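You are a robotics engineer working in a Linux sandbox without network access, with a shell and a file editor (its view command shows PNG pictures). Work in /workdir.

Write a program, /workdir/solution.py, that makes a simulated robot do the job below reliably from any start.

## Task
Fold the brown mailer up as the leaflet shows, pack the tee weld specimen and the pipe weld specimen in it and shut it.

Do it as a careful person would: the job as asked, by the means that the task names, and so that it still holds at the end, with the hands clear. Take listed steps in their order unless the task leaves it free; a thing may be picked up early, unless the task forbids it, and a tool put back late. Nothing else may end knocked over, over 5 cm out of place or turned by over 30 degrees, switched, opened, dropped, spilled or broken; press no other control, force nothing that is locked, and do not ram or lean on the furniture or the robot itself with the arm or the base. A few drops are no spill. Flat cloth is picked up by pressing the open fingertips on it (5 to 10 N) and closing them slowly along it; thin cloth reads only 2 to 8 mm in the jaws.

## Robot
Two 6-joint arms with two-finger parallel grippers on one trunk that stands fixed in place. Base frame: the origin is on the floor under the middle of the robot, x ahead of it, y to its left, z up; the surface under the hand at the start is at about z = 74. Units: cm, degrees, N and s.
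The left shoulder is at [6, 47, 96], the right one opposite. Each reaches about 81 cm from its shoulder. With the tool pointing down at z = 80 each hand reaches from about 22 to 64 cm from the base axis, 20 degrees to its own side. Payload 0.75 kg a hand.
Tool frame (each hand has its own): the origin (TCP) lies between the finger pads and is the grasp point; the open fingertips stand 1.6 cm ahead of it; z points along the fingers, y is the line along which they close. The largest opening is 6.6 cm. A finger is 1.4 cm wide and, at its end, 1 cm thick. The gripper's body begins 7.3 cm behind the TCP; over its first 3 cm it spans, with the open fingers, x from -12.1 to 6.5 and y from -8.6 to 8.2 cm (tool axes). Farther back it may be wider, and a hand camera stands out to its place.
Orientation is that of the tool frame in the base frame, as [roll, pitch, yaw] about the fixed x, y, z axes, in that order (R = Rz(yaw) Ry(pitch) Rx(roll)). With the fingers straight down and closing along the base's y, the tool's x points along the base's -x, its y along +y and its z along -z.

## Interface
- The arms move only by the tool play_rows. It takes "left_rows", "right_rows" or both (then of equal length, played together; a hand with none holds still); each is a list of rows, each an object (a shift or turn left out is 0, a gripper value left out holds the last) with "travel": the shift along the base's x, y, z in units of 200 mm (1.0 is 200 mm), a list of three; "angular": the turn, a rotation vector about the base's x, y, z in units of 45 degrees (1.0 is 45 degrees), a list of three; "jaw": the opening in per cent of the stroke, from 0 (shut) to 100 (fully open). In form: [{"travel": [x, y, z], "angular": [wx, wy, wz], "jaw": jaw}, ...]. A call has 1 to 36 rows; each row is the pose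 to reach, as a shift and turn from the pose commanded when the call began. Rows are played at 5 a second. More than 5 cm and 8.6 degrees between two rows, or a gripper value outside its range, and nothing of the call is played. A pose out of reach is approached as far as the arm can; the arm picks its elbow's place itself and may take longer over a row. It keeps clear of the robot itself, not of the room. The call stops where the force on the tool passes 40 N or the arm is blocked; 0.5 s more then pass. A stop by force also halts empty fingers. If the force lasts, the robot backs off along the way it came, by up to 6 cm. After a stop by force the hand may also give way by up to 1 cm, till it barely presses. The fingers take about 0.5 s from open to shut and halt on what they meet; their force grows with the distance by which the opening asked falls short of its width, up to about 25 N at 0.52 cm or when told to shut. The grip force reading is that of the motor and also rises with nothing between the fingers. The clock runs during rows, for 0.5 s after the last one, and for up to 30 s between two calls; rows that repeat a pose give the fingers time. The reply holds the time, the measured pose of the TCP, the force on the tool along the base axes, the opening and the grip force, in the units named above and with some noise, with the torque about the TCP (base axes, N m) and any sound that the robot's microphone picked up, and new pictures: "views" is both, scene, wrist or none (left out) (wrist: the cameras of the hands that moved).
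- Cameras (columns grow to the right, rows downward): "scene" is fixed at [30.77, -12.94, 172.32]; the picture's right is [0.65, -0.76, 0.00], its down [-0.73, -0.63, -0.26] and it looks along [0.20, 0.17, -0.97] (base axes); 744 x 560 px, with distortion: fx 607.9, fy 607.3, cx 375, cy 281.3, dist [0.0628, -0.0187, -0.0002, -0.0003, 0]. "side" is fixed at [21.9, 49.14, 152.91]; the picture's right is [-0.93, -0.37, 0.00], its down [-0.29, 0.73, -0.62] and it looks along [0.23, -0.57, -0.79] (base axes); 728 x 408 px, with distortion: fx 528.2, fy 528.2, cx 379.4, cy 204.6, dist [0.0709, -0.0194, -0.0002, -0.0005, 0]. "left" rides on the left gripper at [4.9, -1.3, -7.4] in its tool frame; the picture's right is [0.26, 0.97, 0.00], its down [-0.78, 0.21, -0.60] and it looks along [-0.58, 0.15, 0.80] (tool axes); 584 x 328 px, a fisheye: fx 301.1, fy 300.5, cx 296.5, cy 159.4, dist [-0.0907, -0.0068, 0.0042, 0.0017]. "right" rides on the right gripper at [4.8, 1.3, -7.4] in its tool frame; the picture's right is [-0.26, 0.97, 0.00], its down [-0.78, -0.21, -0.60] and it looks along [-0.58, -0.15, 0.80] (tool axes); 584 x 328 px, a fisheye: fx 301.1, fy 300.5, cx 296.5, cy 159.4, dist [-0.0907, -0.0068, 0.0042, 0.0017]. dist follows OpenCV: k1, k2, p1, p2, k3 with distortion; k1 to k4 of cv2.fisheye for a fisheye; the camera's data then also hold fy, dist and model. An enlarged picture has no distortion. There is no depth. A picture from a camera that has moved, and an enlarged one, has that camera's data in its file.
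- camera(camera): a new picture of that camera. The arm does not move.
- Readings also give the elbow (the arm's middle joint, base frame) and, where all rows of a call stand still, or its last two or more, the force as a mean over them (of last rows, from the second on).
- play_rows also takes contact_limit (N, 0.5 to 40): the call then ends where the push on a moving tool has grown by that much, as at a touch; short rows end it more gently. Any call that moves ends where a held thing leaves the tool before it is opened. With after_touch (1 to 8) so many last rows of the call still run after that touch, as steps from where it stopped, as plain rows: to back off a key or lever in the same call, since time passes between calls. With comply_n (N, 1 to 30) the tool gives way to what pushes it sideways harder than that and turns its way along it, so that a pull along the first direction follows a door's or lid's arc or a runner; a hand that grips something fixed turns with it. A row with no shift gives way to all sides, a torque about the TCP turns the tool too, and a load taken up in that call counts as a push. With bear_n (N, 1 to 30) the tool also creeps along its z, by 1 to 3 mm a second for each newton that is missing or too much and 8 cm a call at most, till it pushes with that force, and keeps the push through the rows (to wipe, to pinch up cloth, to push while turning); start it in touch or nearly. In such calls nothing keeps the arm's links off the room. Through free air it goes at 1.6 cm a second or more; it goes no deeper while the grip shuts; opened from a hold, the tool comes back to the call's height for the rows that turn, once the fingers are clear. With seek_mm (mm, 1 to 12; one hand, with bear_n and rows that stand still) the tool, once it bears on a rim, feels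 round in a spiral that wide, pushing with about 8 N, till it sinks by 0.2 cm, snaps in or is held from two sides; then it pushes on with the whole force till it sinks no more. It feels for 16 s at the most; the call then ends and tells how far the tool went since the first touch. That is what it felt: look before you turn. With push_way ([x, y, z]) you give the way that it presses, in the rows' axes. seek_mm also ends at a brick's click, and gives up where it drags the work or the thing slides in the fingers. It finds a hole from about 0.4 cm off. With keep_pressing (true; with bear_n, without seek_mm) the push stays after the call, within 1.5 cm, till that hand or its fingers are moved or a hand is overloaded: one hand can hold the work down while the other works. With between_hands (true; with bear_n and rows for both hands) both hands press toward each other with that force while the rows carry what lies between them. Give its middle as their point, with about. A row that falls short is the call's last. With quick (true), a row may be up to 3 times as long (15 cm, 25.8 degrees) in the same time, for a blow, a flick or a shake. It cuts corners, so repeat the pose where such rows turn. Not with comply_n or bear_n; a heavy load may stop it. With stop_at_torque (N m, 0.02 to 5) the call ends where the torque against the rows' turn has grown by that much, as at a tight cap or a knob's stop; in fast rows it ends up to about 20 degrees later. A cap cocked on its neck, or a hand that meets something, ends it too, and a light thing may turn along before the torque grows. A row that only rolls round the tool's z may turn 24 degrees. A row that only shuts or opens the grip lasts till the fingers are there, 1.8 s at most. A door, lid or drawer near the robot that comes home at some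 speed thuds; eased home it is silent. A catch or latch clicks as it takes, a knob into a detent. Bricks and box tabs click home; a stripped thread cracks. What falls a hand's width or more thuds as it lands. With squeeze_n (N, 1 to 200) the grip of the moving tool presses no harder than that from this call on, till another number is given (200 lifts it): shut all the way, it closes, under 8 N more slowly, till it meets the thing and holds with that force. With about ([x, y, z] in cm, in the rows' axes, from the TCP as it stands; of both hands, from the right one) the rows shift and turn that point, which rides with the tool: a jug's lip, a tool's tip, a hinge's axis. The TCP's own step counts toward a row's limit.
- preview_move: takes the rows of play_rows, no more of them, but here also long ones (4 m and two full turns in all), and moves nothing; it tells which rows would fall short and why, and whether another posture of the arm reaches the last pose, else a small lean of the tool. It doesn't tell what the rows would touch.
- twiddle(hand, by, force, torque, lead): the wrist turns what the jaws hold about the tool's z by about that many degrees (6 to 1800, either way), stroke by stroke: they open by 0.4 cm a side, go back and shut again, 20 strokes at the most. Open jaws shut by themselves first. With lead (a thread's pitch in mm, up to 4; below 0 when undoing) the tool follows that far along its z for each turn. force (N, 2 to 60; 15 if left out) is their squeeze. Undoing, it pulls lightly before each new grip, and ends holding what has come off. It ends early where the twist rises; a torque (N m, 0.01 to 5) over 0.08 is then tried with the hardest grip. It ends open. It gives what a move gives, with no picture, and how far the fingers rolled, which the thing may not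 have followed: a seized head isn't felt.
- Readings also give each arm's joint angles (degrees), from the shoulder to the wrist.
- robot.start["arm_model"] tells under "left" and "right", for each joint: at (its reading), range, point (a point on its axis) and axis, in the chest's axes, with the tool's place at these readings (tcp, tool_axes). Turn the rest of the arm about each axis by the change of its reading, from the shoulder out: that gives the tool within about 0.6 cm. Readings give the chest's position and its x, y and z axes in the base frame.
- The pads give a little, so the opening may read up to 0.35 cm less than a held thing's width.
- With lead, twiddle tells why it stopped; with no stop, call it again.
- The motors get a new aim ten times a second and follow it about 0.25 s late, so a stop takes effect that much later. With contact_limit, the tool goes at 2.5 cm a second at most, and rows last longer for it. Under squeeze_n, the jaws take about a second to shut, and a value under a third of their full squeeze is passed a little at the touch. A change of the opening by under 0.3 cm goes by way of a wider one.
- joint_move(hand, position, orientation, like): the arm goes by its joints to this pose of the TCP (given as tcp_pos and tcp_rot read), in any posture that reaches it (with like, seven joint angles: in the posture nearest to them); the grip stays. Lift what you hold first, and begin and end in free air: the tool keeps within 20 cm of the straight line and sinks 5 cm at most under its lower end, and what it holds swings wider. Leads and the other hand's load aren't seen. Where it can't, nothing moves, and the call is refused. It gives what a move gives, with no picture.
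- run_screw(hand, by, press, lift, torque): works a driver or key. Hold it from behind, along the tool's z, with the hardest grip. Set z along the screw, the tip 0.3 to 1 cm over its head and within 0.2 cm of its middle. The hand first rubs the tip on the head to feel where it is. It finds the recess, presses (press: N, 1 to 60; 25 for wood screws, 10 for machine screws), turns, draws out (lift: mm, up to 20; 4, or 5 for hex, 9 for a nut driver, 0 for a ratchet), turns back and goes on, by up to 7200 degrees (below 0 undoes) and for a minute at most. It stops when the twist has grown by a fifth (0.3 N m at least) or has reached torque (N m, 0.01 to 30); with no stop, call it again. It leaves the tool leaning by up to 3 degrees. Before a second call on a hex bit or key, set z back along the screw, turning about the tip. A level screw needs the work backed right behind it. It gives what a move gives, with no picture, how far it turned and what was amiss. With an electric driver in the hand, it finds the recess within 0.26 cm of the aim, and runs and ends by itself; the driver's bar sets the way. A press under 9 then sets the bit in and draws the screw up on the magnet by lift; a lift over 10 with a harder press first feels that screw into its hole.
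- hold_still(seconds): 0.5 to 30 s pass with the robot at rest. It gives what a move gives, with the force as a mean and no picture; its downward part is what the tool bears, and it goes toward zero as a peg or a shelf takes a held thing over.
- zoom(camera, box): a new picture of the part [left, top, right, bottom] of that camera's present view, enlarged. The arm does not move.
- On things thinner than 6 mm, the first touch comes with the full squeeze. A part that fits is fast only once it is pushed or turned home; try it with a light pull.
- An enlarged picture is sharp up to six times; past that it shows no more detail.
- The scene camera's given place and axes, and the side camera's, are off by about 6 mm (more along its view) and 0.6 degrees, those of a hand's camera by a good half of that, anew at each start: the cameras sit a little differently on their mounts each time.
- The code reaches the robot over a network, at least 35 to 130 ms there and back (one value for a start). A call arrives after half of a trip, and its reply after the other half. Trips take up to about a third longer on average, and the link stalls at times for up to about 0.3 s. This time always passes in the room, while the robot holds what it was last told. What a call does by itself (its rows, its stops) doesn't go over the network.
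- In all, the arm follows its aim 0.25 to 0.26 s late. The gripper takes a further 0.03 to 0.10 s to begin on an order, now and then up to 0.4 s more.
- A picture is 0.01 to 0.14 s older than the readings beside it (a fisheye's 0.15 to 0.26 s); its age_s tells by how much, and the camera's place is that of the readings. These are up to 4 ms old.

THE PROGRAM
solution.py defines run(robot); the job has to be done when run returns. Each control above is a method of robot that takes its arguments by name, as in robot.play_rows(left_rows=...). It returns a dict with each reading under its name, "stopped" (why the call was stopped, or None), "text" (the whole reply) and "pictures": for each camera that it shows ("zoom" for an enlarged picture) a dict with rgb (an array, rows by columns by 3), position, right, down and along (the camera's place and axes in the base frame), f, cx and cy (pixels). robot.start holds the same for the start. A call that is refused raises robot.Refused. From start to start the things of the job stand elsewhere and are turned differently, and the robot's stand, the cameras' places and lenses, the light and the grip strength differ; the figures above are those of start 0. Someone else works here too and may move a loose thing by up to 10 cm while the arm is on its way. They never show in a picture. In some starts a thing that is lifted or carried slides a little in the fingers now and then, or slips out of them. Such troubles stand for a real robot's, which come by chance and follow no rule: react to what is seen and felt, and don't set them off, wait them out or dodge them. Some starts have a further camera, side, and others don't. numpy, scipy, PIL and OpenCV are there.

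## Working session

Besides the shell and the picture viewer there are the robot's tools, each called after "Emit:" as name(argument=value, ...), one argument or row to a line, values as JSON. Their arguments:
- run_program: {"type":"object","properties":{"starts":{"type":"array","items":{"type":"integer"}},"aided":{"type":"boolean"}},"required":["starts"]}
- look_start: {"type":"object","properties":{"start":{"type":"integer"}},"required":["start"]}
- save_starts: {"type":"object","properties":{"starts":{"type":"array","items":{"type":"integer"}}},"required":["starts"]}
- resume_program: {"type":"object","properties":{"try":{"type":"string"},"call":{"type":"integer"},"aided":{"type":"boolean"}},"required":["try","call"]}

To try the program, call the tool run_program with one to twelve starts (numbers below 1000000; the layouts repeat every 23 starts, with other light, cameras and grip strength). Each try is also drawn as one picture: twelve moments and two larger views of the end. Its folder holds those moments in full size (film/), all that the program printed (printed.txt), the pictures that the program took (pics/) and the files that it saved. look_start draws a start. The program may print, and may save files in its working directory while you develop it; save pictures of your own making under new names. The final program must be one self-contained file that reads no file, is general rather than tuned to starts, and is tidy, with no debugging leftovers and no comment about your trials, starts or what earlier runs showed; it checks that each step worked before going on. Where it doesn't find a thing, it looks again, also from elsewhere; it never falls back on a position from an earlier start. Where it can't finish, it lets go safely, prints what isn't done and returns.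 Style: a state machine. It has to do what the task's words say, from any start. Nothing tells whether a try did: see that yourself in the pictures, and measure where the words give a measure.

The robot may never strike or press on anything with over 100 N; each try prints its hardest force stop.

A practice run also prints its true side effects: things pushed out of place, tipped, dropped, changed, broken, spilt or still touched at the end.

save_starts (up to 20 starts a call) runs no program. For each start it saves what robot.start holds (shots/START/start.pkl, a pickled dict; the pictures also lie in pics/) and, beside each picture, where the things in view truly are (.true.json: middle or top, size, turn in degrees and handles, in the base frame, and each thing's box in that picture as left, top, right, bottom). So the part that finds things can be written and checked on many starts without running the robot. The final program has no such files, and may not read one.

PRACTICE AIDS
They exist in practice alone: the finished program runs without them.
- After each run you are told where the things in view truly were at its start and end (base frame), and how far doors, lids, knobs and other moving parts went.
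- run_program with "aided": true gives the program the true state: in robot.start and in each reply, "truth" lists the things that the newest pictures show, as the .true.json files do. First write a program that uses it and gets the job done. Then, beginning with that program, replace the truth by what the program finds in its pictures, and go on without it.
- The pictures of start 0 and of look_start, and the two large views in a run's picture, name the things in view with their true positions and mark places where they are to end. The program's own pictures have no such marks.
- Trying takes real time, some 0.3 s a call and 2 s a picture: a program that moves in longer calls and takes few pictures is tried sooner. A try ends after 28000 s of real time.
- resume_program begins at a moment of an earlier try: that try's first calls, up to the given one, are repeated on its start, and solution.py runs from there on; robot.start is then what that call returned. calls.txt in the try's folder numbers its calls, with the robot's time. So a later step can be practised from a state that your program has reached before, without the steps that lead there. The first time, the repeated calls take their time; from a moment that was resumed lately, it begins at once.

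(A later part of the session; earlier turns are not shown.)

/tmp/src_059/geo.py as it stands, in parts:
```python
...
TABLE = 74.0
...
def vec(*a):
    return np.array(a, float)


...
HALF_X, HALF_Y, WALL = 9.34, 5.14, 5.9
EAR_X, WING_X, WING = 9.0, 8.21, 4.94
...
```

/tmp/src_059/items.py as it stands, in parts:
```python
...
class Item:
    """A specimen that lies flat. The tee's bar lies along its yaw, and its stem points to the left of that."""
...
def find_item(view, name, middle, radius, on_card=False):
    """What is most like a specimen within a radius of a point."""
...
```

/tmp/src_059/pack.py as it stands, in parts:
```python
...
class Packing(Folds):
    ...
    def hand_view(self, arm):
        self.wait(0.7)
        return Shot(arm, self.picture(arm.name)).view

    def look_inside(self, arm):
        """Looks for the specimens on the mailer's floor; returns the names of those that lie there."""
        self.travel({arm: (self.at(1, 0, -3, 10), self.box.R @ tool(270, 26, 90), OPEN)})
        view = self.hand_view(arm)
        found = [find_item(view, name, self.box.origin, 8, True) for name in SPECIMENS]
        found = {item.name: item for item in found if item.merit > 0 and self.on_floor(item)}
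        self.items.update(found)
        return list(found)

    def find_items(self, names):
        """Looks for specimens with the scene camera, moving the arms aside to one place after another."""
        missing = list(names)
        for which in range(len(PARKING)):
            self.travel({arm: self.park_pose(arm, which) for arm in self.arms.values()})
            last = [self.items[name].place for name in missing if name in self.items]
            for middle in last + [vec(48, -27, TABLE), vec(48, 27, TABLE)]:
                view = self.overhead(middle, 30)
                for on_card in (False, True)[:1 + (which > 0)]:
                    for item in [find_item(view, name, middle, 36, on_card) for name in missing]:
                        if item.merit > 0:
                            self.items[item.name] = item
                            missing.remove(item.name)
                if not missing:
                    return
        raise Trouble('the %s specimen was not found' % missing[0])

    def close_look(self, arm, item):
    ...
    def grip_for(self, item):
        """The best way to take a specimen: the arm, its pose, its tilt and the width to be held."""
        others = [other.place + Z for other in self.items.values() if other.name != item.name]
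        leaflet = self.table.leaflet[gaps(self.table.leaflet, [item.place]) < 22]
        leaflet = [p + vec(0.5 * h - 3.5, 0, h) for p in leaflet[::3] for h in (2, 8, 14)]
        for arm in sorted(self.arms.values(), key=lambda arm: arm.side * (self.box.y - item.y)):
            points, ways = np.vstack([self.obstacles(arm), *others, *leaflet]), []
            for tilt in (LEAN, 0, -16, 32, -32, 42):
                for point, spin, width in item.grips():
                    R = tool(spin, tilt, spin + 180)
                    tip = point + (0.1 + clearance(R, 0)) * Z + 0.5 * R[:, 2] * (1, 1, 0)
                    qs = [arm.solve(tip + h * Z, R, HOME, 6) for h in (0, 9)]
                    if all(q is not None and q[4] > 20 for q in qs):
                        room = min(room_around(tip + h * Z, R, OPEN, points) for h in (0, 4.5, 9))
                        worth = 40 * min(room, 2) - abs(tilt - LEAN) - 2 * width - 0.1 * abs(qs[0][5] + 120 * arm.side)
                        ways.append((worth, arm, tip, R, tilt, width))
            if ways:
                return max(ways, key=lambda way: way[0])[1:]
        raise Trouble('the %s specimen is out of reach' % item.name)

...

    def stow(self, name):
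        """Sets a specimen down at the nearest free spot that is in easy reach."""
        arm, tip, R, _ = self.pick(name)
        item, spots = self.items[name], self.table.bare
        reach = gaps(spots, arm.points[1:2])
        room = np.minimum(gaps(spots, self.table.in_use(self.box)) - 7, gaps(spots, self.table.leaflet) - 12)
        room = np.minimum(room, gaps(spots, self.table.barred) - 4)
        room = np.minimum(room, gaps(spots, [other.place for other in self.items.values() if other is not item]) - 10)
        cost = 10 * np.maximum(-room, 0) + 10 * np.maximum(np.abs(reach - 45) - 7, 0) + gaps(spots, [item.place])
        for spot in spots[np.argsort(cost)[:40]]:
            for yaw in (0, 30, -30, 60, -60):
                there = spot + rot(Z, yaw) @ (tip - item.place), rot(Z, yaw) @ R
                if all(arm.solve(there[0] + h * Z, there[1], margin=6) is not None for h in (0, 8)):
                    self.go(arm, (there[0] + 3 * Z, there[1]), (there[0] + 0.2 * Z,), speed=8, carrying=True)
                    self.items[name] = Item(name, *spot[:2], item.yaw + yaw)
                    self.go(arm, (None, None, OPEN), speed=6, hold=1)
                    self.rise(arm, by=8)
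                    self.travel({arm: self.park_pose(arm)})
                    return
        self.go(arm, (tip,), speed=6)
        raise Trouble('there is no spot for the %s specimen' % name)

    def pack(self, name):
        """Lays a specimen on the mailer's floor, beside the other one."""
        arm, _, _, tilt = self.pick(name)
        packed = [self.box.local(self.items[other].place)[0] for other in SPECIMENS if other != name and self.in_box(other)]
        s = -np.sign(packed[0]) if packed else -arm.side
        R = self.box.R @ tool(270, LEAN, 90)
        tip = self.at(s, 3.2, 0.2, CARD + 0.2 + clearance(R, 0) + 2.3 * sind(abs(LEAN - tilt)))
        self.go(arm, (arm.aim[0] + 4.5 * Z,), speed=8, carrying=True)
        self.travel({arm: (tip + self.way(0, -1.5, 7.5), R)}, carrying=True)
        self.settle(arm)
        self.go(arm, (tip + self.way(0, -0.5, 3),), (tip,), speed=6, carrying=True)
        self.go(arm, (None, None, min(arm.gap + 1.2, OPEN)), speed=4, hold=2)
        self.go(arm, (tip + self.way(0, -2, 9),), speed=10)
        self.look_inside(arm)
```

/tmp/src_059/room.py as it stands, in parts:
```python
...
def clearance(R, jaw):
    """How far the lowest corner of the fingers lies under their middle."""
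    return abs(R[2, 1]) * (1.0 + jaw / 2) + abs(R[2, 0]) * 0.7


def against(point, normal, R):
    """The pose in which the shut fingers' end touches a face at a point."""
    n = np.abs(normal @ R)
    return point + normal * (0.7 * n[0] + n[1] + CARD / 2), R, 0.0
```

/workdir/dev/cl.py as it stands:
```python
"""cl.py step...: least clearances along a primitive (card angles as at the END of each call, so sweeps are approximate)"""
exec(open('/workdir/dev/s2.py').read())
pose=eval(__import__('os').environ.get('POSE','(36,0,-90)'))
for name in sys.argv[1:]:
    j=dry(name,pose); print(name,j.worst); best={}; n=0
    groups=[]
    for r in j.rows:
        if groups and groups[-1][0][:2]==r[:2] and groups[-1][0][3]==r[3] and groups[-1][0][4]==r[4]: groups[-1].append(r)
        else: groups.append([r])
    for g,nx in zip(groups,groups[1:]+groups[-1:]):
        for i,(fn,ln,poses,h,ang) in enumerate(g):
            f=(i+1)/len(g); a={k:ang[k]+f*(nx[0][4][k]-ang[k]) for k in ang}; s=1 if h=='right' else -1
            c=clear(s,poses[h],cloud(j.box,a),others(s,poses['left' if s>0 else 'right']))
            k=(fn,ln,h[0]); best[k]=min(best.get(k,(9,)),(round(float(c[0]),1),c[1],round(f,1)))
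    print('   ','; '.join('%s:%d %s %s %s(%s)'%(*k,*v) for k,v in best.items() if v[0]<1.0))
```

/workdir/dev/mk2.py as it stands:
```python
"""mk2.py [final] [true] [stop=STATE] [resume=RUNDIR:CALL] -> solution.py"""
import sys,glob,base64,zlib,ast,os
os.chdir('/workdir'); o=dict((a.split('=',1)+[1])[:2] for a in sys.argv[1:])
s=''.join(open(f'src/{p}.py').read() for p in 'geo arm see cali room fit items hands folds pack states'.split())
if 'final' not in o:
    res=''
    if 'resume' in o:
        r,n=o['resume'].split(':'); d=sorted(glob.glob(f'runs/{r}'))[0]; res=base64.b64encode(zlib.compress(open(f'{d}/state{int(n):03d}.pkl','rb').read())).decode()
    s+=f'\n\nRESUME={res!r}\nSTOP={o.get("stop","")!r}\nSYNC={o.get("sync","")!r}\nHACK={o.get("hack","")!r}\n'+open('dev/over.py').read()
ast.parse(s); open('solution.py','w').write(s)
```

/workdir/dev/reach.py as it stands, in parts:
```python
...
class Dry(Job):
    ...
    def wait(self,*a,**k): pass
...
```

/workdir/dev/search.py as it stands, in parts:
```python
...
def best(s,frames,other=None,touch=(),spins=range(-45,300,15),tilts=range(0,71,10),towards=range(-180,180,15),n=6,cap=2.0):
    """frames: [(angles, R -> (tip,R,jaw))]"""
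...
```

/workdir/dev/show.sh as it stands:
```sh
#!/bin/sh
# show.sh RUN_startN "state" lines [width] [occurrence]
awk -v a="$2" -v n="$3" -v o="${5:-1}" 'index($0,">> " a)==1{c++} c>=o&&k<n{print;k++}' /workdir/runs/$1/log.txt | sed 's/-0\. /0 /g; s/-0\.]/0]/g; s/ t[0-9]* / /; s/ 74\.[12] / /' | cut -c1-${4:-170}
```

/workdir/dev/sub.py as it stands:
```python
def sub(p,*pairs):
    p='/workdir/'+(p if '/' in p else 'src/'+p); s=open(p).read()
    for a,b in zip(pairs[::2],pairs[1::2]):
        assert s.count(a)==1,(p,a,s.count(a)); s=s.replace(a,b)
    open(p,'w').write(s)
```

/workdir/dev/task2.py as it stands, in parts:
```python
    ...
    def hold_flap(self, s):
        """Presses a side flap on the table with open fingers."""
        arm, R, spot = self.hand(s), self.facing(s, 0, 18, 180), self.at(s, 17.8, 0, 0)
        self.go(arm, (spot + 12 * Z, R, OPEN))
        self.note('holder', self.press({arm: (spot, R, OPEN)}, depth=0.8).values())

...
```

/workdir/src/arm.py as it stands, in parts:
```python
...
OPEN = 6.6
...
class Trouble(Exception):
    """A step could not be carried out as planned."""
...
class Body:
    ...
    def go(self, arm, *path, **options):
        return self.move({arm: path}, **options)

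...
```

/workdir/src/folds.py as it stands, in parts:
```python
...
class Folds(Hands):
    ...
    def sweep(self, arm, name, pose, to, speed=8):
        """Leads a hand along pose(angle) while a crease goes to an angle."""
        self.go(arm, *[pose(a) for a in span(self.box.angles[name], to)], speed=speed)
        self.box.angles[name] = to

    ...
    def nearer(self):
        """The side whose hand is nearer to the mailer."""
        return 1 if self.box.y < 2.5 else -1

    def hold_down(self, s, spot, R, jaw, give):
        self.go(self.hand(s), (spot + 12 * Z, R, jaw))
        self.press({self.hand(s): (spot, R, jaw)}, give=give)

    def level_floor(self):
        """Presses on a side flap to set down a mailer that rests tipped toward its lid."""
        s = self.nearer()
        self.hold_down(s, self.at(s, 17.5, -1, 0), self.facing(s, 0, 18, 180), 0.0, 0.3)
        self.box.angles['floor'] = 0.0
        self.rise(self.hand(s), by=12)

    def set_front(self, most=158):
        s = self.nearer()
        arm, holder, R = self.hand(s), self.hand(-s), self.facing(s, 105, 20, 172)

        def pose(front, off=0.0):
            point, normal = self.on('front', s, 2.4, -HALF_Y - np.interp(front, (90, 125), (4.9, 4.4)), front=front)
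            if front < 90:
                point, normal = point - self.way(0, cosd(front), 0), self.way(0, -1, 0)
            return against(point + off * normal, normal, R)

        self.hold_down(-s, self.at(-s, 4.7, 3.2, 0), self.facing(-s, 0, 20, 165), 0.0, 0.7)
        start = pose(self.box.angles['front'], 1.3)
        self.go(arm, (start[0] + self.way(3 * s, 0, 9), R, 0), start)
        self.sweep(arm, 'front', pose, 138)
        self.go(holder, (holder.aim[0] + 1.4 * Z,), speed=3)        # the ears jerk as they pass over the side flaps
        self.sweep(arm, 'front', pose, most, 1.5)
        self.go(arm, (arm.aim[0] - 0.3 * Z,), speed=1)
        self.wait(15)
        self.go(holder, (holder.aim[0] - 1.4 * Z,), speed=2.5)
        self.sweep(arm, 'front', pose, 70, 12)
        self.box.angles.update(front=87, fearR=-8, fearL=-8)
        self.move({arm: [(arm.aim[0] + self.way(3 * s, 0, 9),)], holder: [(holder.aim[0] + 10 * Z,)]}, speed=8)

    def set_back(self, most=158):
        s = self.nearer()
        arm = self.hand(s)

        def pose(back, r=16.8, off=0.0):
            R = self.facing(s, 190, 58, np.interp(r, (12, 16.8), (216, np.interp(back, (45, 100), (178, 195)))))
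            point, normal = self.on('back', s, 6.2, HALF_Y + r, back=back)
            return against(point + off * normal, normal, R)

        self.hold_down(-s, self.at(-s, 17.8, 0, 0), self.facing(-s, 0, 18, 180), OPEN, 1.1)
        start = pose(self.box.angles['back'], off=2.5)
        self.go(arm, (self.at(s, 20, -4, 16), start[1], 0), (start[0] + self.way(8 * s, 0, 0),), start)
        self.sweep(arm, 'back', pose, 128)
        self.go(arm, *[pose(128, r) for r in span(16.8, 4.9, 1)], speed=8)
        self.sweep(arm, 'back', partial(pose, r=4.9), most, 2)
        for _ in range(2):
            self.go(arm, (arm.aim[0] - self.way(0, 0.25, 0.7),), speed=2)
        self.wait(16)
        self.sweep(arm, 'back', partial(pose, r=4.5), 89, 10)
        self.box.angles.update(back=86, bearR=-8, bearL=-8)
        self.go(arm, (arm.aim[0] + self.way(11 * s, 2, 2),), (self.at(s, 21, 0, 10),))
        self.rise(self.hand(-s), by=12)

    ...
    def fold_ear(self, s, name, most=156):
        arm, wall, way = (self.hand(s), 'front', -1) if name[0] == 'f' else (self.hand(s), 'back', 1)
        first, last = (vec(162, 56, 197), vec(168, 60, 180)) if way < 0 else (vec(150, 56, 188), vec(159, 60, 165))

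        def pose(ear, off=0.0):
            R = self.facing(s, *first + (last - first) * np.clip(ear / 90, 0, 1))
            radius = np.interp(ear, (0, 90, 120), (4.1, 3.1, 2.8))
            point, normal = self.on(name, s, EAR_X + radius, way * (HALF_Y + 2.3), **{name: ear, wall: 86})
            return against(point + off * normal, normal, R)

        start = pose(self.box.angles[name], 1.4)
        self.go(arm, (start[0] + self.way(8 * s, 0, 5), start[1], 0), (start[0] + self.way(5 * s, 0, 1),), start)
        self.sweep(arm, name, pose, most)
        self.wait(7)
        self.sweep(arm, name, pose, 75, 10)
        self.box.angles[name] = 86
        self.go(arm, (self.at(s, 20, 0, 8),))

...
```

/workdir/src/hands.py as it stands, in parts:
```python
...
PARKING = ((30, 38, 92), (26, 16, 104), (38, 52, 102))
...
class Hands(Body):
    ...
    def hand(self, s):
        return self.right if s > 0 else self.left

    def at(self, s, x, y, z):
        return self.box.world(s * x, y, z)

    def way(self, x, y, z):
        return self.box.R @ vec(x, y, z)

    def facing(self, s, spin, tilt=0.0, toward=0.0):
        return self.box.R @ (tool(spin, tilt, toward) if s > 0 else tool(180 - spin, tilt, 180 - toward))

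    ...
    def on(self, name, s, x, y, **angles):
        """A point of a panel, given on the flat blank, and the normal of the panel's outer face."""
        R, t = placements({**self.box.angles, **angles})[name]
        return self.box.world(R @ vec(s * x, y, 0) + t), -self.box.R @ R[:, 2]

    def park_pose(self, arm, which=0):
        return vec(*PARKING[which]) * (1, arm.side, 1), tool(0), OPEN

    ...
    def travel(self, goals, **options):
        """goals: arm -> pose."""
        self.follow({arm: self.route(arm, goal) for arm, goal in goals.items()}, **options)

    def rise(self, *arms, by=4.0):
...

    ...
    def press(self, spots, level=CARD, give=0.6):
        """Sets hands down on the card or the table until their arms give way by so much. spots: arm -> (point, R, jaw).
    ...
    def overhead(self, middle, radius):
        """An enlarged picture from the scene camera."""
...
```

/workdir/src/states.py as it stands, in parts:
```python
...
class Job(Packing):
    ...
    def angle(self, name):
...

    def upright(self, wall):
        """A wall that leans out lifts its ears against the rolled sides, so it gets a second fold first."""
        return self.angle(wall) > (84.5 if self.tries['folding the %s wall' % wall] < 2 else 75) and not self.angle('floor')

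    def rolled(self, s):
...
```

```bash
cd /workdir; python3 - <<'E'
exec(open('dev/sub.py').read())
sub('folds.py',
"""        self.sweep(arm, 'front', pose, 138)
        self.go(holder, (holder.aim[0] + 1.4 * Z,), speed=3)        # the ears jerk as they pass over the side flaps
        self.sweep(arm, 'front', pose, most, 1.5)
        self.go(arm, (arm.aim[0] - 0.3 * Z,), speed=1)
        self.wait(15)
        self.go(holder, (holder.aim[0] - 1.4 * Z,), speed=2.5)
""","""        self.sweep(arm, 'front', pose, 132)
        self.sweep(arm, 'front', pose, most, 1.5)
        self.go(arm, (arm.aim[0] - 0.5 * Z,), speed=1)
        self.wait(15)
""",
"self.on('front', s, 2.4, -HALF_Y - np.interp","self.on('front', s, -3.0, -HALF_Y - np.interp",
"        self.hold_down(-s, self.at(-s, 4.7, 3.2, 0), self.facing(-s, 0, 20, 165), 0.0, 0.7)\n","        self.hold_flap(-s)\n",
"        self.hold_down(-s, self.at(-s, 17.8, 0, 0), self.facing(-s, 0, 18, 180), OPEN, 1.1)\n","        self.hold_flap(-s)\n",
"""    def hold_down(self, s, spot, R, jaw, give):
        self.go(self.hand(s), (spot + 12 * Z, R, jaw))
        self.press({self.hand(s): (spot, R, jaw)}, give=give)
""","""    def hold_flap(self, s, y=0.0, jaw=OPEN, give=1.1):
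        \"\"\"Presses a side flap onto the table.\"\"\"
        spot, R = self.at(s, 17.8, y, 0), self.facing(s, 0, 18, 180)
        self.go(self.hand(s), (spot + 12 * Z, R, jaw))
        self.press({self.hand(s): (spot, R, jaw)}, give=give)
""",
"""        \"\"\"Presses on a side flap to set down a mailer that rests tipped toward its lid.\"\"\"
        s = self.nearer()
        self.hold_down(s, self.at(s, 17.5, -1, 0), self.facing(s, 0, 18, 180), 0.0, 0.3)
""","""        \"\"\"Sets down a mailer that rests tipped toward its lid.\"\"\"
        s = self.nearer()
        self.hold_flap(s, -1.0, 0.0, 0.3)
""",
"""        def pose(ear, off=0.0):
            R = self.facing(s, *first + (last - first) * np.clip(ear / 90, 0, 1))
            radius = np.interp(ear, (0, 90, 120), (4.1, 3.1, 2.8))
            point, normal = self.on(name, s, EAR_X + radius, way * (HALF_Y + 2.3), **{name: ear, wall: 86})
            return against(point + off * normal, normal, R)

        start = pose(self.box.angles[name], 1.4)
""","""        def pose(ear, off=0.0, sunk=None):
            \"\"\"The finger sinks as it goes; this keeps the ear from bending its wall outward.\"\"\"
            R = self.facing(s, *first + (last - first) * np.clip(ear / 90, 0, 1))
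            radius, height = np.interp(ear, (0, 90, 120), (4.1, 3.1, 2.8)), np.interp(sunk or ear, (40, 150), (2.8, 2.0))
            point, normal = self.on(name, s, EAR_X + radius, way * (HALF_Y + height), **{name: ear, wall: 86})
            return against(vec(*point[:2], TABLE + height) + off * normal, normal, R)

        start = pose(self.box.angles[name], 1.4)
""",
"        self.sweep(arm, name, pose, 75, 10)\n        self.box.angles[name] = 86","        self.sweep(arm, name, partial(pose, sunk=most), 75, 10)\n        self.box.angles[name] = 86")
sub('states.py',"""        return self.angle(wall) > (84.5 if self.tries['folding the %s wall' % wall] < 2 else 75) and not self.angle('floor')
""","""        least = (86.5, 86.5, 84, 75) if wall == 'back' else (84.5, 84.5, 75, 75)
        return self.angle(wall) > least[min(self.tries['folding the %s wall' % wall], 3)] and not self.angle('floor')
""")
sub('pack.py',"""        missing = list(names)
        for which in range(len(PARKING)):
            self.travel({arm: self.park_pose(arm, which) for arm in self.arms.values()})
            last = [self.items[name].place for name in missing if name in self.items]
            for middle in last + [vec(48, -27, TABLE), vec(48, 27, TABLE)]:
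                view = self.overhead(middle, 30)
                for on_card in (False, True)[:1 + (which > 0)]:
                    for item in [find_item(view, name, middle, 36, on_card) for name in missing]:
                        if item.merit > 0:
                            self.items[item.name] = item
                            missing.remove(item.name)
                if not missing:
                    return
        raise Trouble('the %s specimen was not found' % missing[0])
""","""        best = {name: Item(name, 0, 0, merit=-1) for name in names}
        for which in range(len(PARKING)):
            self.travel({arm: self.park_pose(arm, which) for arm in self.arms.values()})
            last = [self.items[name].place for name in names if name in self.items]
            for middle in last + [vec(48, -27, TABLE), vec(48, 27, TABLE)]:
                view = self.overhead(middle, 30)
                for on_card in (False, True)[:1 + (which > 0)]:
                    for name in [name for name in names if best[name].merit <= 0]:
                        best[name] = max(best[name], find_item(view, name, middle, 36, on_card), key=merit)
                if min(map(merit, best.values())) > 0:
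                    return self.items.update(best)
        least = min(best.values(), key=merit)
        if least.merit < -0.12:
            raise Trouble('the %s specimen was not found' % least.name)
        self.items.update(best)
""",
"""        view = self.hand_view(arm)
        for radius, on_card in ((4, False), (12, False), (12, True)):
            seen = find_item(view, item.name, item.place, radius, on_card)
            if seen.merit > -0.05:
""","""        \"\"\"The specimen as the hand's camera sees it; where it was expected, a weak match will do.\"\"\"
        view = self.hand_view(arm)
        for radius, on_card in ((4, False), (12, False), (12, True)):
            seen = find_item(view, item.name, item.place, radius, on_card)
            if seen.merit > (-0.25 if np.linalg.norm(seen.place - item.place) < 0.8 else -0.05):
""",
"tip = point + (0.1 + clearance(R, 0)) * Z","tip = point + (0.2 + clearance(R, 0)) * Z",
"""                    self.go(arm, (None, None, OPEN), speed=6, hold=1)
                    self.rise(arm, by=8)
""","""                    self.let_go(arm)
                    self.rise(arm, by=8)
""",
"(there[0] + 0.2 * Z,), speed=8","(there[0] + 0.25 * Z,), speed=8",
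"""        self.go(arm, (None, None, min(arm.gap + 1.2, OPEN)), speed=4, hold=2)
""","""        self.let_go(arm)
""",
"CARD + 0.2 + clearance(R, 0) + 2.3","CARD + 0.3 + clearance(R, 0) + 2.3",
"""    def stow(self, name):""","""    def let_go(self, arm):
        self.go(arm, (None, None, min(arm.gap + 1.2, OPEN)), speed=4, hold=2)

    def stow(self, name):""")
E
grep -n hold_down src/*.py; python3 dev/cl.py set_front refront earsR earsL retip; POSE='(36,6,-90)' python3 dev/cl.py set_front;  POSES='[(36,0,-90),(38,2.4,-90),(38,2.6,-90),(37.5,7.5,-90),(34,0,-84),(34,0,-96),(37.5,-7.5,-90)]' python3 dev/reach.py set_front earsR earsL retip
```

```text
set_front (np.float64(22.54994068597143), 'set_front:1459 r j2=46')
    set_front:1456 r 0.9 fis/trunk(1.0); set_front:1457 r 0.7 tip/front(0.7); set_front:1458 r 0.7 tip/front(0.1); set_front:1459 r 0.4 tip/front(1.0); set_front:1461 r 0.7 tip/front(0.1)
refront (np.float64(22.549940685971443), 'set_front:1459 r j2=46')
    set_front:1457 r 0.7 tip/front(0.7); set_front:1458 r 0.7 tip/front(0.1); set_front:1459 r 0.4 tip/front(1.0); set_front:1461 r 0.7 tip/front(0.1)
earsR (np.float64(12.562599869244451), 'fold_ear:1536 r j6=-157')
    hold_wall:1500 l 0.1 roo/front(1.0); hold_wall:1501 l 0.1 roo/front(0.5); fold_ear:1534 r 0.6 bul/wingR(1.0); fold_ear:1536 r 0.7 bul/wingR(0.1)
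earsL (np.float64(12.578028192620621), 'fold_ear:1536 l j6=-157')
    hold_wall:1500 r 0.1 roo/front(1.0); hold_wall:1501 r 0.1 roo/front(0.5); fold_ear:1534 l 0.6 tip/fearL(1.0); fold_ear:1536 l 0.7 tip/bearL(0.1)
retip (np.float64(39.3734628306964), 'hold_flap:1435 r j2=29')
    hold_flap:1435 r 0.1 tip/innerR(0.5)
set_front (np.float64(30.21235457032825), 'set_front:1459 l j2=38')
    set_front:1456 l 0.9 fis/trunk(1.0); set_front:1457 l 0.7 tip/front(0.7); set_front:1458 l 0.7 tip/front(0.1); set_front:1459 l 0.4 tip/front(1.0); set_front:1461 l 0.7 tip/front(0.1)
set_front     23   17   24   30   24   24   30 | set_front:1459 r j2=52 | set_front:1459 r j2=46
earsR         13   17   18   17   11    4   11 | fold_ear:1536 r j6=-166 | fold_ear:1536 r j6=-157
earsL         13   15   15   11    4   11   17 | fold_ear:1536 l j6=-166 | fold_ear:1536 l j6=-157
retip         39   36   39   42   39   43   42 | hold_flap:1435 r j2=33 | hold_flap:1435 r j2=29
```

```bash
cd /workdir; python3 - <<'E'
exec(open('dev/sub.py').read())
sub('folds.py',"self.facing(s, 105, 20, 172)","self.facing(s, 105, 20, 195)")
E
python3 dev/cl.py set_front; grep -n "^>>" runs/066_start135/log.txt | sed -n 6,10p; python3 dev/mk2.py resume=066_start135:157 'stop=locking the right'
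```

```text
set_front (np.float64(19.44625406403931), 'set_front:1459 r j2=49')
    set_front:1457 r 0.7 tip/front(0.7); set_front:1458 r 0.7 tip/front(0.1); set_front:1459 r 0.4 tip/front(1.0); set_front:1461 r 0.8 tip/front(0.1)
49:>> raising the front wall #138 t225
63:>> folding the front wall #157 t276
82:>> sliding #179 t333
90:>> folding the front wall #193 t364
104:>> folding the back wall #214 t417
```

Emit:
resume_program(
  try="066_start135",
  call=157,
  aided=true,
)

```text
start 135: the program ran to its end; ended at 601 s after 113 calls; force stops 0; side effects: none; picture: runs/067_start135/film.png
truly, at the start (base frame, cm): brown mailer middle [33.4, -0.6, 74.1], turned -79.0 degrees; tee weld specimen middle [50.9, -30.0, 74.8], turned -18.0 degrees; brown mailer inside top [33.8, -0.5, 74.3], turned -79.0 degrees; pipe weld specimen middle [54.5, 23.6, 74.8], turned 116.0 degrees; brown mailer right outer wall middle [35.8, -12.6, 74.1], turned to -0.0 degrees (shut 90.0, open 0.0); brown mailer left outer wall middle [30.9, 11.5, 74.1], turned to -0.0 degrees (shut 90.0, open 0.0); brown mailer right front ear middle [27.8, -13.2, 74.1], turned to -0.0 degrees (shut 90.0, open 0.0); brown mailer right wall top middle [36.5, -15.8, 74.1], turned to -0.0 degrees (shut 90.0, open 0.0); brown mailer left back ear middle [38.9, 12.0, 74.1], turned to 0.0 degrees (shut 90.0, open 0.0); brown mailer left wall top middle [30.3, 14.7, 74.1], turned to -0.0 degrees (shut 90.0, open 0.0); brown mailer right inner wall middle [37.1, -19.0, 74.1], turned to -0.0 degrees (shut 90.0, open 0.0); brown mailer left inner wall middle [29.6, 17.8, 74.1], turned to -0.0 degrees (shut 90.0, open 0.0); brown mailer left front ear middle [23.3, 8.9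, 74.1], turned to -0.0 degrees (shut 90.0, open 0.0); brown mailer right back ear middle [43.4, -10.0, 74.1], turned to 0.0 degrees (shut 90.0, open 0.0); brown mailer back wall middle [41.3, 1.0, 74.1], turned to -0.0 degrees (shut 90.0, open 0.0); brown mailer front wall middle [25.5, -2.2, 74.1], turned to 0.0 degrees (shut 90.0, open 0.0)
truly, at the end (base frame, cm): brown mailer middle [37.8, 0.5, 74.1], turned -88.0 degrees; tee weld specimen middle [50.9, -30.0, 74.8], turned -18.0 degrees; brown mailer inside top [38.2, 0.6, 74.3], turned -88.0 degrees; pipe weld specimen middle [54.5, 23.6, 74.8], turned 116.0 degrees; brown mailer left inner wall middle [37.1, 17.1, 80.2], turned to 1.4 degrees (shut 90.0, open 0.0); brown mailer left lid wing middle [43.5, 11.1, 85.0], turned to 0.1 degrees (shut 90.0, open 0.0); brown mailer left wall top middle [37.2, 14.7, 78.1], turned to 1.4 degrees (shut 90.0, open 0.0); brown mailer right lid wing middle [44.1, -9.5, 85.0], turned to 4.8 degrees (shut 90.0, open 0.0); brown mailer right inner wall middle [38.5, -18.2, 74.4], turned to 0.7 degrees (shut 90.0, open 0.0); brown mailer left outer wall middle [37.3, 12.2, 76.0], turned to 39.0 degrees (shut 90.0, open 0.0); brown mailer right front ear middle [35.0, -8.6, 77.1], turned to 89.7 degrees (shut 90.0, open 0.0); brown mailer right wall top middle [38.4, -15.0, 74.2], turned to 1.1 degrees (shut 90.0, open 0.0); brown mailer left front ear middle [34.3, 9.5, 77.1], turned to 88.6 degrees (shut 90.0, open 0.0); brown mailer left back ear middle [40.6, 9.9, 77.1], turned to 85.1 degrees (shut 90.0, open 0.0); brown mailer right outer wall middle [38.3, -11.7, 74.2], turned to 0.8 degrees (shut 90.0, open 0.0); brown mailer right back ear middle [41.3, -8.6,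 77.1], turned to 82.2 degrees (shut 90.0, open 0.0)
truly, parts that move: brown mailer right outer wall turns from 90 (shut) to 0 (open) degrees: -0 at the start, -0.1 to 9.3 on the way, 0.8 at the end; brown mailer left outer wall turns from 90 (shut) to 0 (open) degrees: -0 at the start, -0.1 to 83.3 on the way, 39 at the end; brown mailer right front ear turns from 90 (shut) to 0 (open) degrees: -0 at the start, -19.5 to 151.9 on the way, 89.7 at the end; brown mailer right wall top turns from 90 (shut) to 0 (open) degrees: -0 at the start, -0 to 1.1 on the way, 1.1 at the end; brown mailer left back ear turns from 90 (shut) to 0 (open) degrees: 0 at the start, -35.8 to 144.5 on the way, 85.1 at the end; brown mailer left wall top turns from 90 (shut) to 0 (open) degrees: -0 at the start, -0.8 to 6.4 on the way, 1.4 at the end; brown mailer right inner wall turns from 90 (shut) to 0 (open) degrees: -0 at the start, -0.1 to 0.7 on the way, 0.7 at the end; brown mailer left inner wall turns from 90 (shut) to 0 (open) degrees: -0 at the start, -0 to 5.6 on the way, 1.4 at the end
```

```bash
cd /workdir; dev/show.sh 067_start135 "folding the front" 200 175 1 | grep -E ">>|LOOK|!!|set_front|set_back|fold_ear.sweep" | sed 's/ (l F[^)]*)//; s/ g0.0//' | cut -c1-140
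```

```text
>> folding the front wall #157 t0
  set_front #163 r[-2.8 -10.6 4.4] e[0.2 -0.2 0] |
  set_front.sweep #164 r[-3.6 -3.9 4.5] e[-0.6 -0.9 0.4] | front=114
  set_front.sweep #165 r[-3.6 -2.1 3.3] e[-0.6 -0.8 0.8] F19 | fearL=-4 fearR=-4 front=139
  set_front #166 r[-3.6 -1.9 3.1] e[-0.6 -0.6 1.] F18 | fearL=-10 fearR=-10 front=142
  set_front.sweep #168 r[-3. -8.3 4.7] e[0. -0.1 0] | box(36.6 0.0 -90 0) fearL=-8 fearR=-8 front=86
  set_front #169 r[-0.1 -8.2 13.6] e[-0.1 0.1 -0.2] l[-18. -0.2 9.4] e[0.1 -0.2 -0.2] g6.6 |
LOOK #174 q[0.55] (36.5 0.3 -89) floor=0 front=85 | err
>> folding the back wall #174 t322
  set_back #180 r[5.9 20.1 7.6] e[-0.3 -0.4 -0.4] |
  set_back.sweep #181 r[6.4 -4. 14.1] e[0.2 0.3 -0.1] | box(36.7 0.0 75.0 -90 3) innerL=2 lid=6
  set_back #182 r[6.1 2.9 4.8] e[-0.1 0. 0.2] | box(36.8 0.0 -89 0) back=128 lid=1
  set_back.sweep #183 r[6.1 2.1 3.7] e[-0.1 1.2 1.1] | bearL=-6 bearR=-6 back=140
  set_back #184 r[6.1 2.1 3.5] e[-0.1 1.5 1.6] | bearL=-12 bearR=-12 back=143
  set_back #185 r[6.1 2.2 3.2] e[-0.1 1.8 1.9] F19 | bearL=-18 bearR=-18 back=145
  set_back.sweep #187 r[6.3 6.2 4.5] e[0.1 -0.1 -0.1] | back=92
  set_back #188 r[21. 0 10.1] e[0. 0 0.1] |
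  set_back.rise #189 l[-18.1 0 11.4] e[0.1 0 -0.3] g6.6 |
LOOK #194 q[0.59] (36.6 0.2 -90) floor=0 back=88 | err bearR+5
>> folding the right ears #194 t385
  fold_ear.sweep #202 r[7.5 -2.7 2.] e[0.6 0.5 -0.1] | box(37.1 0.4 -88 0) fearR=151 front=86 back=88
  fold_ear.sweep #204 r[10.4 -2.2 1.9] e[-0.1 0.1 0] | box(36.8 0.2 -89 0) fearR=90
  fold_ear.sweep #207 r[8.1 4.3 2.2] e[1.2 1.2 0.1] F19 | box(37.5 1.1 -84 0) bearR=96 back=93
  fold_ear.sweep #209 r[10.8 2.4 1.9] e[0.1 0 -0.1] | box(36.9 0.3 -88 0) bearR=73
LOOK #216 q[0.65] (36.9 0.4 -89) fearR=89 bearR=55 | err
!! not reached: folding the right ears
>> folding the right ears #216 t450
  fold_ear.sweep #222 r[7.3 3.4 2.1] e[0.4 0.2 0.] | box(37.2 0.5 -87 0) bearR=138
  fold_ear.sweep #224 r[10.8 2.4 1.9] e[0 0. -0.1] | bearR=82 back=87
LOOK #231 q[0.65] (37.2 0.6 -87) fearR=89 bearR=82 | err
>> folding the left ears #231 t492
  fold_ear.sweep #237 l[-7.4 -2.6 2.1] e[-0.5 0.5 0.1] | box(37.8 0.1 -88 0) fearL=150
  fold_ear.sweep #239 l[-10.4 -2.2 2.2] e[0.2 0.1 0.2] | fearL=89
  fold_ear.sweep #242 l[-7.3 3.3 2.] e[-0.4 0.1 -0.1] | box(37.5 0.4 -88 0) bearL=143 back=90
  fold_ear.sweep #244 l[-10.8 2.2 2.] e[-0.1 -0.2 0.] | bearL=85 back=86
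LOOK #251 q[0.71] (37.5 0.6 -88) fearL=88 bearL=86 | err
>> raising the left side #251 t555
LOOK #270 q[0.69] (37.7 0.7 -88) outerL=41 | err
```

```bash
cd /workdir; python3 - <<'E'
exec(open('dev/sub.py').read())
sub('folds.py',"np.interp(sunk or ear, (40, 150), (2.8, 2.0))","np.interp(sunk or ear, (0, 105, 156), (2.2, 2.5, 2.0))",
"The finger sinks as it goes; this keeps","The finger sinks toward the end; this keeps",
"""        self.go(arm, (arm.aim[0] - 0.5 * Z,), speed=1)
        self.wait(15)""","""        self.go(arm, (arm.aim[0] + self.way(0, 0.3, -1.2),), speed=1)
        self.wait(16)""")
E
python3 dev/cl.py earsR | tail -1;  grep "^>>" runs/066_start134/log.txt | sed -n 9,14p;  grep "^>> folding the front" runs/066_start131/log.txt; python3 dev/mk2.py resume=066_start131:176 'stop=locking the right'
```

```text
    hold_wall:1500 l 0.1 roo/front(1.0); hold_wall:1501 l 0.1 roo/front(0.5); fold_ear:1534 r 0.6 bul/wingR(1.0); fold_ear:1536 r 0.7 bul/wingR(0.1)
>> lifting the lid #199 t308
>> raising the front wall #221 t361
>> folding the front wall #239 t407
>> folding the front wall #260 t460
>> sliding #282 t517
>> folding the back wall #293 t544
>> folding the front wall #176 t299
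>> folding the front wall #195 t353
```

Emit:
resume_program(
  try="066_start131",
  call=176,
  aided=true,
)

```text
start 131: the program ran to its end; ended at 598 s after 105 calls; force stops 0; side effects: none; picture: runs/068_start131/film.png
truly, at the start (base frame, cm): brown mailer middle [31.3, 6.4, 74.1], turned -100.0 degrees; tee weld specimen middle [47.8, -19.8, 74.8], turned 165.0 degrees; brown mailer inside top [31.7, 6.3, 74.3], turned -100.0 degrees; pipe weld specimen middle [54.7, 38.2, 74.8], turned 22.0 degrees; brown mailer right back ear middle [37.1, -6.0, 74.1], turned to 0.0 degrees (shut 90.0, open 0.0); brown mailer right outer wall middle [29.1, -5.7, 74.1], turned to -0.0 degrees (shut 90.0, open 0.0); brown mailer right wall top middle [28.5, -8.9, 74.1], turned to -0.0 degrees (shut 90.0, open 0.0); brown mailer right inner wall middle [28.0, -12.1, 74.1], turned to -0.0 degrees (shut 90.0, open 0.0); brown mailer right lid wing middle [45.3, -6.6, 74.1], turned to 0.0 degrees (shut 90.0, open 0.0); brown mailer back wall middle [39.3, 5.0, 74.1], turned to -0.0 degrees (shut 90.0, open 0.0); brown mailer right front ear middle [21.5, -3.3, 74.1], turned to -0.0 degrees (shut 90.0, open 0.0); brown mailer left inner wall middle [34.6, 24.9, 74.1], turned to -0.0 degrees (shut 90.0, open 0.0); brown mailer left wall top middle [34.0, 21.8, 74.1], turned to -0.0 degrees (shut 90.0, open 0.0); brown mailer lid middle [47.1, 3.6, 74.1], turned to -0.0 degrees (shut 90.0, open 0.0); brown mailer left back ear middle [41.1, 16.1, 74.1], turned to 0.0 degrees (shut 90.0, open 0.0); brown mailer left outer wall middle [33.4, 18.5, 74.1], turned to -0.0 degrees (shut 90.0, open 0.0)
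truly, at the end (base frame, cm): brown mailer middle [38.1, 0.1, 74.1], turned -88.0 degrees; tee weld specimen middle [49.7, -24.5, 74.8], turned 167.0 degrees; brown mailer inside top [38.5, 0.1, 74.3], turned -88.0 degrees; pipe weld specimen middle [54.7, 38.2, 74.8], turned 22.0 degrees; brown mailer left inner wall middle [37.7, 16.6, 80.3], turned to 1.4 degrees (shut 90.0, open 0.0); brown mailer left lid wing middle [43.9, 10.6, 85.0], turned to 0.3 degrees (shut 90.0, open 0.0); brown mailer left wall top middle [37.7, 14.2, 78.2], turned to 1.4 degrees (shut 90.0, open 0.0); brown mailer right lid wing middle [44.2, -10.1, 85.0], turned to 6.3 degrees (shut 90.0, open 0.0); brown mailer right inner wall middle [38.6, -18.7, 74.4], turned to 0.8 degrees (shut 90.0, open 0.0); brown mailer left outer wall middle [37.8, 11.7, 76.1], turned to 39.8 degrees (shut 90.0, open 0.0); brown mailer right wall top middle [38.5, -15.5, 74.3], turned to 1.1 degrees (shut 90.0, open 0.0); brown mailer right front ear middle [35.2, -9.0, 77.1], turned to 89.2 degrees (shut 90.0, open 0.0); brown mailer left front ear middle [34.7, 9.0, 77.1], turned to 89.3 degrees (shut 90.0, open 0.0); brown mailer left back ear middle [41.0, 9.4, 77.1], turned to 85.6 degrees (shut 90.0, open 0.0); brown mailer right outer wall middle [38.5, -12.2, 74.2], turned to 0.9 degrees (shut 90.0, open 0.0); brown mailer right back ear middle [41.5, -9.0, 77.1], turned to 85.7 degrees (shut 90.0, open 0.0)
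truly, parts that move: brown mailer right back ear turns from 90 (shut) to 0 (open) degrees: 0 at the start, -30 to 145.9 on the way, 85.7 at the end; brown mailer right outer wall turns from 90 (shut) to 0 (open) degrees: -0 at the start, -0.1 to 9.9 on the way, 0.9 at the end; brown mailer right wall top turns from 90 (shut) to 0 (open) degrees: -0 at the start, -0 to 1.1 on the way, 1.1 at the end; brown mailer right inner wall turns from 90 (shut) to 0 (open) degrees: -0 at the start, -0 to 0.8 on the way, 0.8 at the end; brown mailer right lid wing turns from 90 (shut) to 0 (open) degrees: 0 at the start, -15.1 to 84 on the way, 6.3 at the end; brown mailer back wall turns from 90 (shut) to 0 (open) degrees: -0 at the start, -0 to 148.7 on the way, 85.3 at the end; brown mailer right front ear turns from 90 (shut) to 0 (open) degrees: -0 at the start, -30.6 to 151.1 on the way, 89.2 at the end; brown mailer left inner wall turns from 90 (shut) to 0 (open) degrees: -0 at the start, -0 to 5.4 on the way, 1.4 at the end
```

```bash
cd /workdir; dev/show.sh 068_start131 "folding the front" 200 175 1 | grep -E ">>|LOOK|!!|set_front|set_back|fold_ear.sweep" | sed 's/ (l F[^)]*)//; s/ g0.0//' | cut -c1-140 | grep -v "| *$"
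```

```text
>> folding the front wall #176 t0
  set_front.sweep #185 r[-3.3 -3.5 4.3] e[-0.3 -0.5 0.2] F19 | front=121
  set_front.sweep #186 r[-3.4 -1.9 3.2] e[-0.4 -0.6 0.7] F21 | box(37.2 -0.1 -89 0) fearL=-5 fearR=-5 front=140
  set_front #187 r[-3.6 -1.1 2.8] e[-0.6 -0.1 1.4] F25 | box(37.8 0.0 -87 0) fearL=-17 fearR=-17 front=145
  set_front.sweep #189 r[-2.9 -8.2 4.5] e[0.1 0. -0.2] | fearL=-14 fearR=-14 front=89
LOOK #195 q[0.58] (37.4 0.4 -87) floor=0 front=87 | err
>> folding the back wall #195 t350
  set_back.sweep #204 r[6.4 -3.7 14.1] e[0.2 0.6 0] | box(37.5 -0.1 74.7 -88 2) lid=6
  set_back #205 r[6.3 3. 4.9] e[0.1 0.1 0.3] | box(37.5 -0.1 -89 0) back=118 lid=1
  set_back.sweep #206 r[6.2 1.7 3.4] e[0. 0.8 0.8] | bearL=-3 bearR=-3 back=138
  set_back #207 r[6.2 1.6 3.2] e[0 1. 1.2] | bearL=-8 bearR=-8 back=141
  set_back #208 r[6.2 1.5 3.] e[0 1.2 1.8] F19 | bearL=-13 bearR=-13 back=143
  set_back.sweep #210 r[6.2 6.2 4.5] e[0. -0.1 -0.1] F19 | back=89
LOOK #217 q[0.61] (36.9 0.2 -88) floor=0 back=89 | err
>> folding the right ears #217 t417
  fold_ear.sweep #226 r[7.3 -2.7 2.] e[0.4 0.4 -0.1] | box(37.9 0.1 -88 0) fearR=151 back=87
  fold_ear.sweep #228 r[10.6 -2.4 2.] e[0.1 0 0.] | fearR=89
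  fold_ear.sweep #231 r[7.3 3.3 2.1] e[0.4 0.2 0.] | tee(49.7 -24.5 74.8 167 0) bearR=145
  fold_ear.sweep #233 r[10.9 2.4 2.1] e[0.1 0.1 0.1] | bearR=86
LOOK #240 q[0.72] (37.4 0.2 -88) fearR=89 bearR=87 | err
>> folding the left ears #240 t484
  fold_ear.sweep #247 l[-7.2 -2.8 2.1] e[-0.4 0.3 0.] | box(38.4 -0.3 -89 0) fearL=151 back=85
  fold_ear.sweep #249 l[-10.5 -2.4 1.9] e[0. -0.1 0] | fearL=89
  fold_ear.sweep #252 l[-7.2 3.3 2.] e[-0.3 0.2 -0.1] | bearL=145 back=88
  fold_ear.sweep #254 l[-10.9 2.3 1.9] e[-0.2 -0.1 -0.1] | bearL=86 back=86
LOOK #261 q[0.76] (37.8 0.2 -88) fearL=88 bearL=86 | err
>> raising the left side #261 t550
LOOK #281 q[0.76] (37.7 0.5 -88) outerL=41 | err
```

```bash
cd /workdir && ls && wc -l src/*.py && python3 dev/mk2.py && wc -l solution.py
```

```text
dev
pics
runs
shots
solution.py
src
start0
w
   291 src/arm.py
    66 src/cali.py
   184 src/fit.py
   451 src/folds.py
   224 src/geo.py
   205 src/hands.py
   129 src/items.py
   150 src/pack.py
    54 src/room.py
   140 src/see.py
   172 src/states.py
  2066 total
2254 solution.py
```

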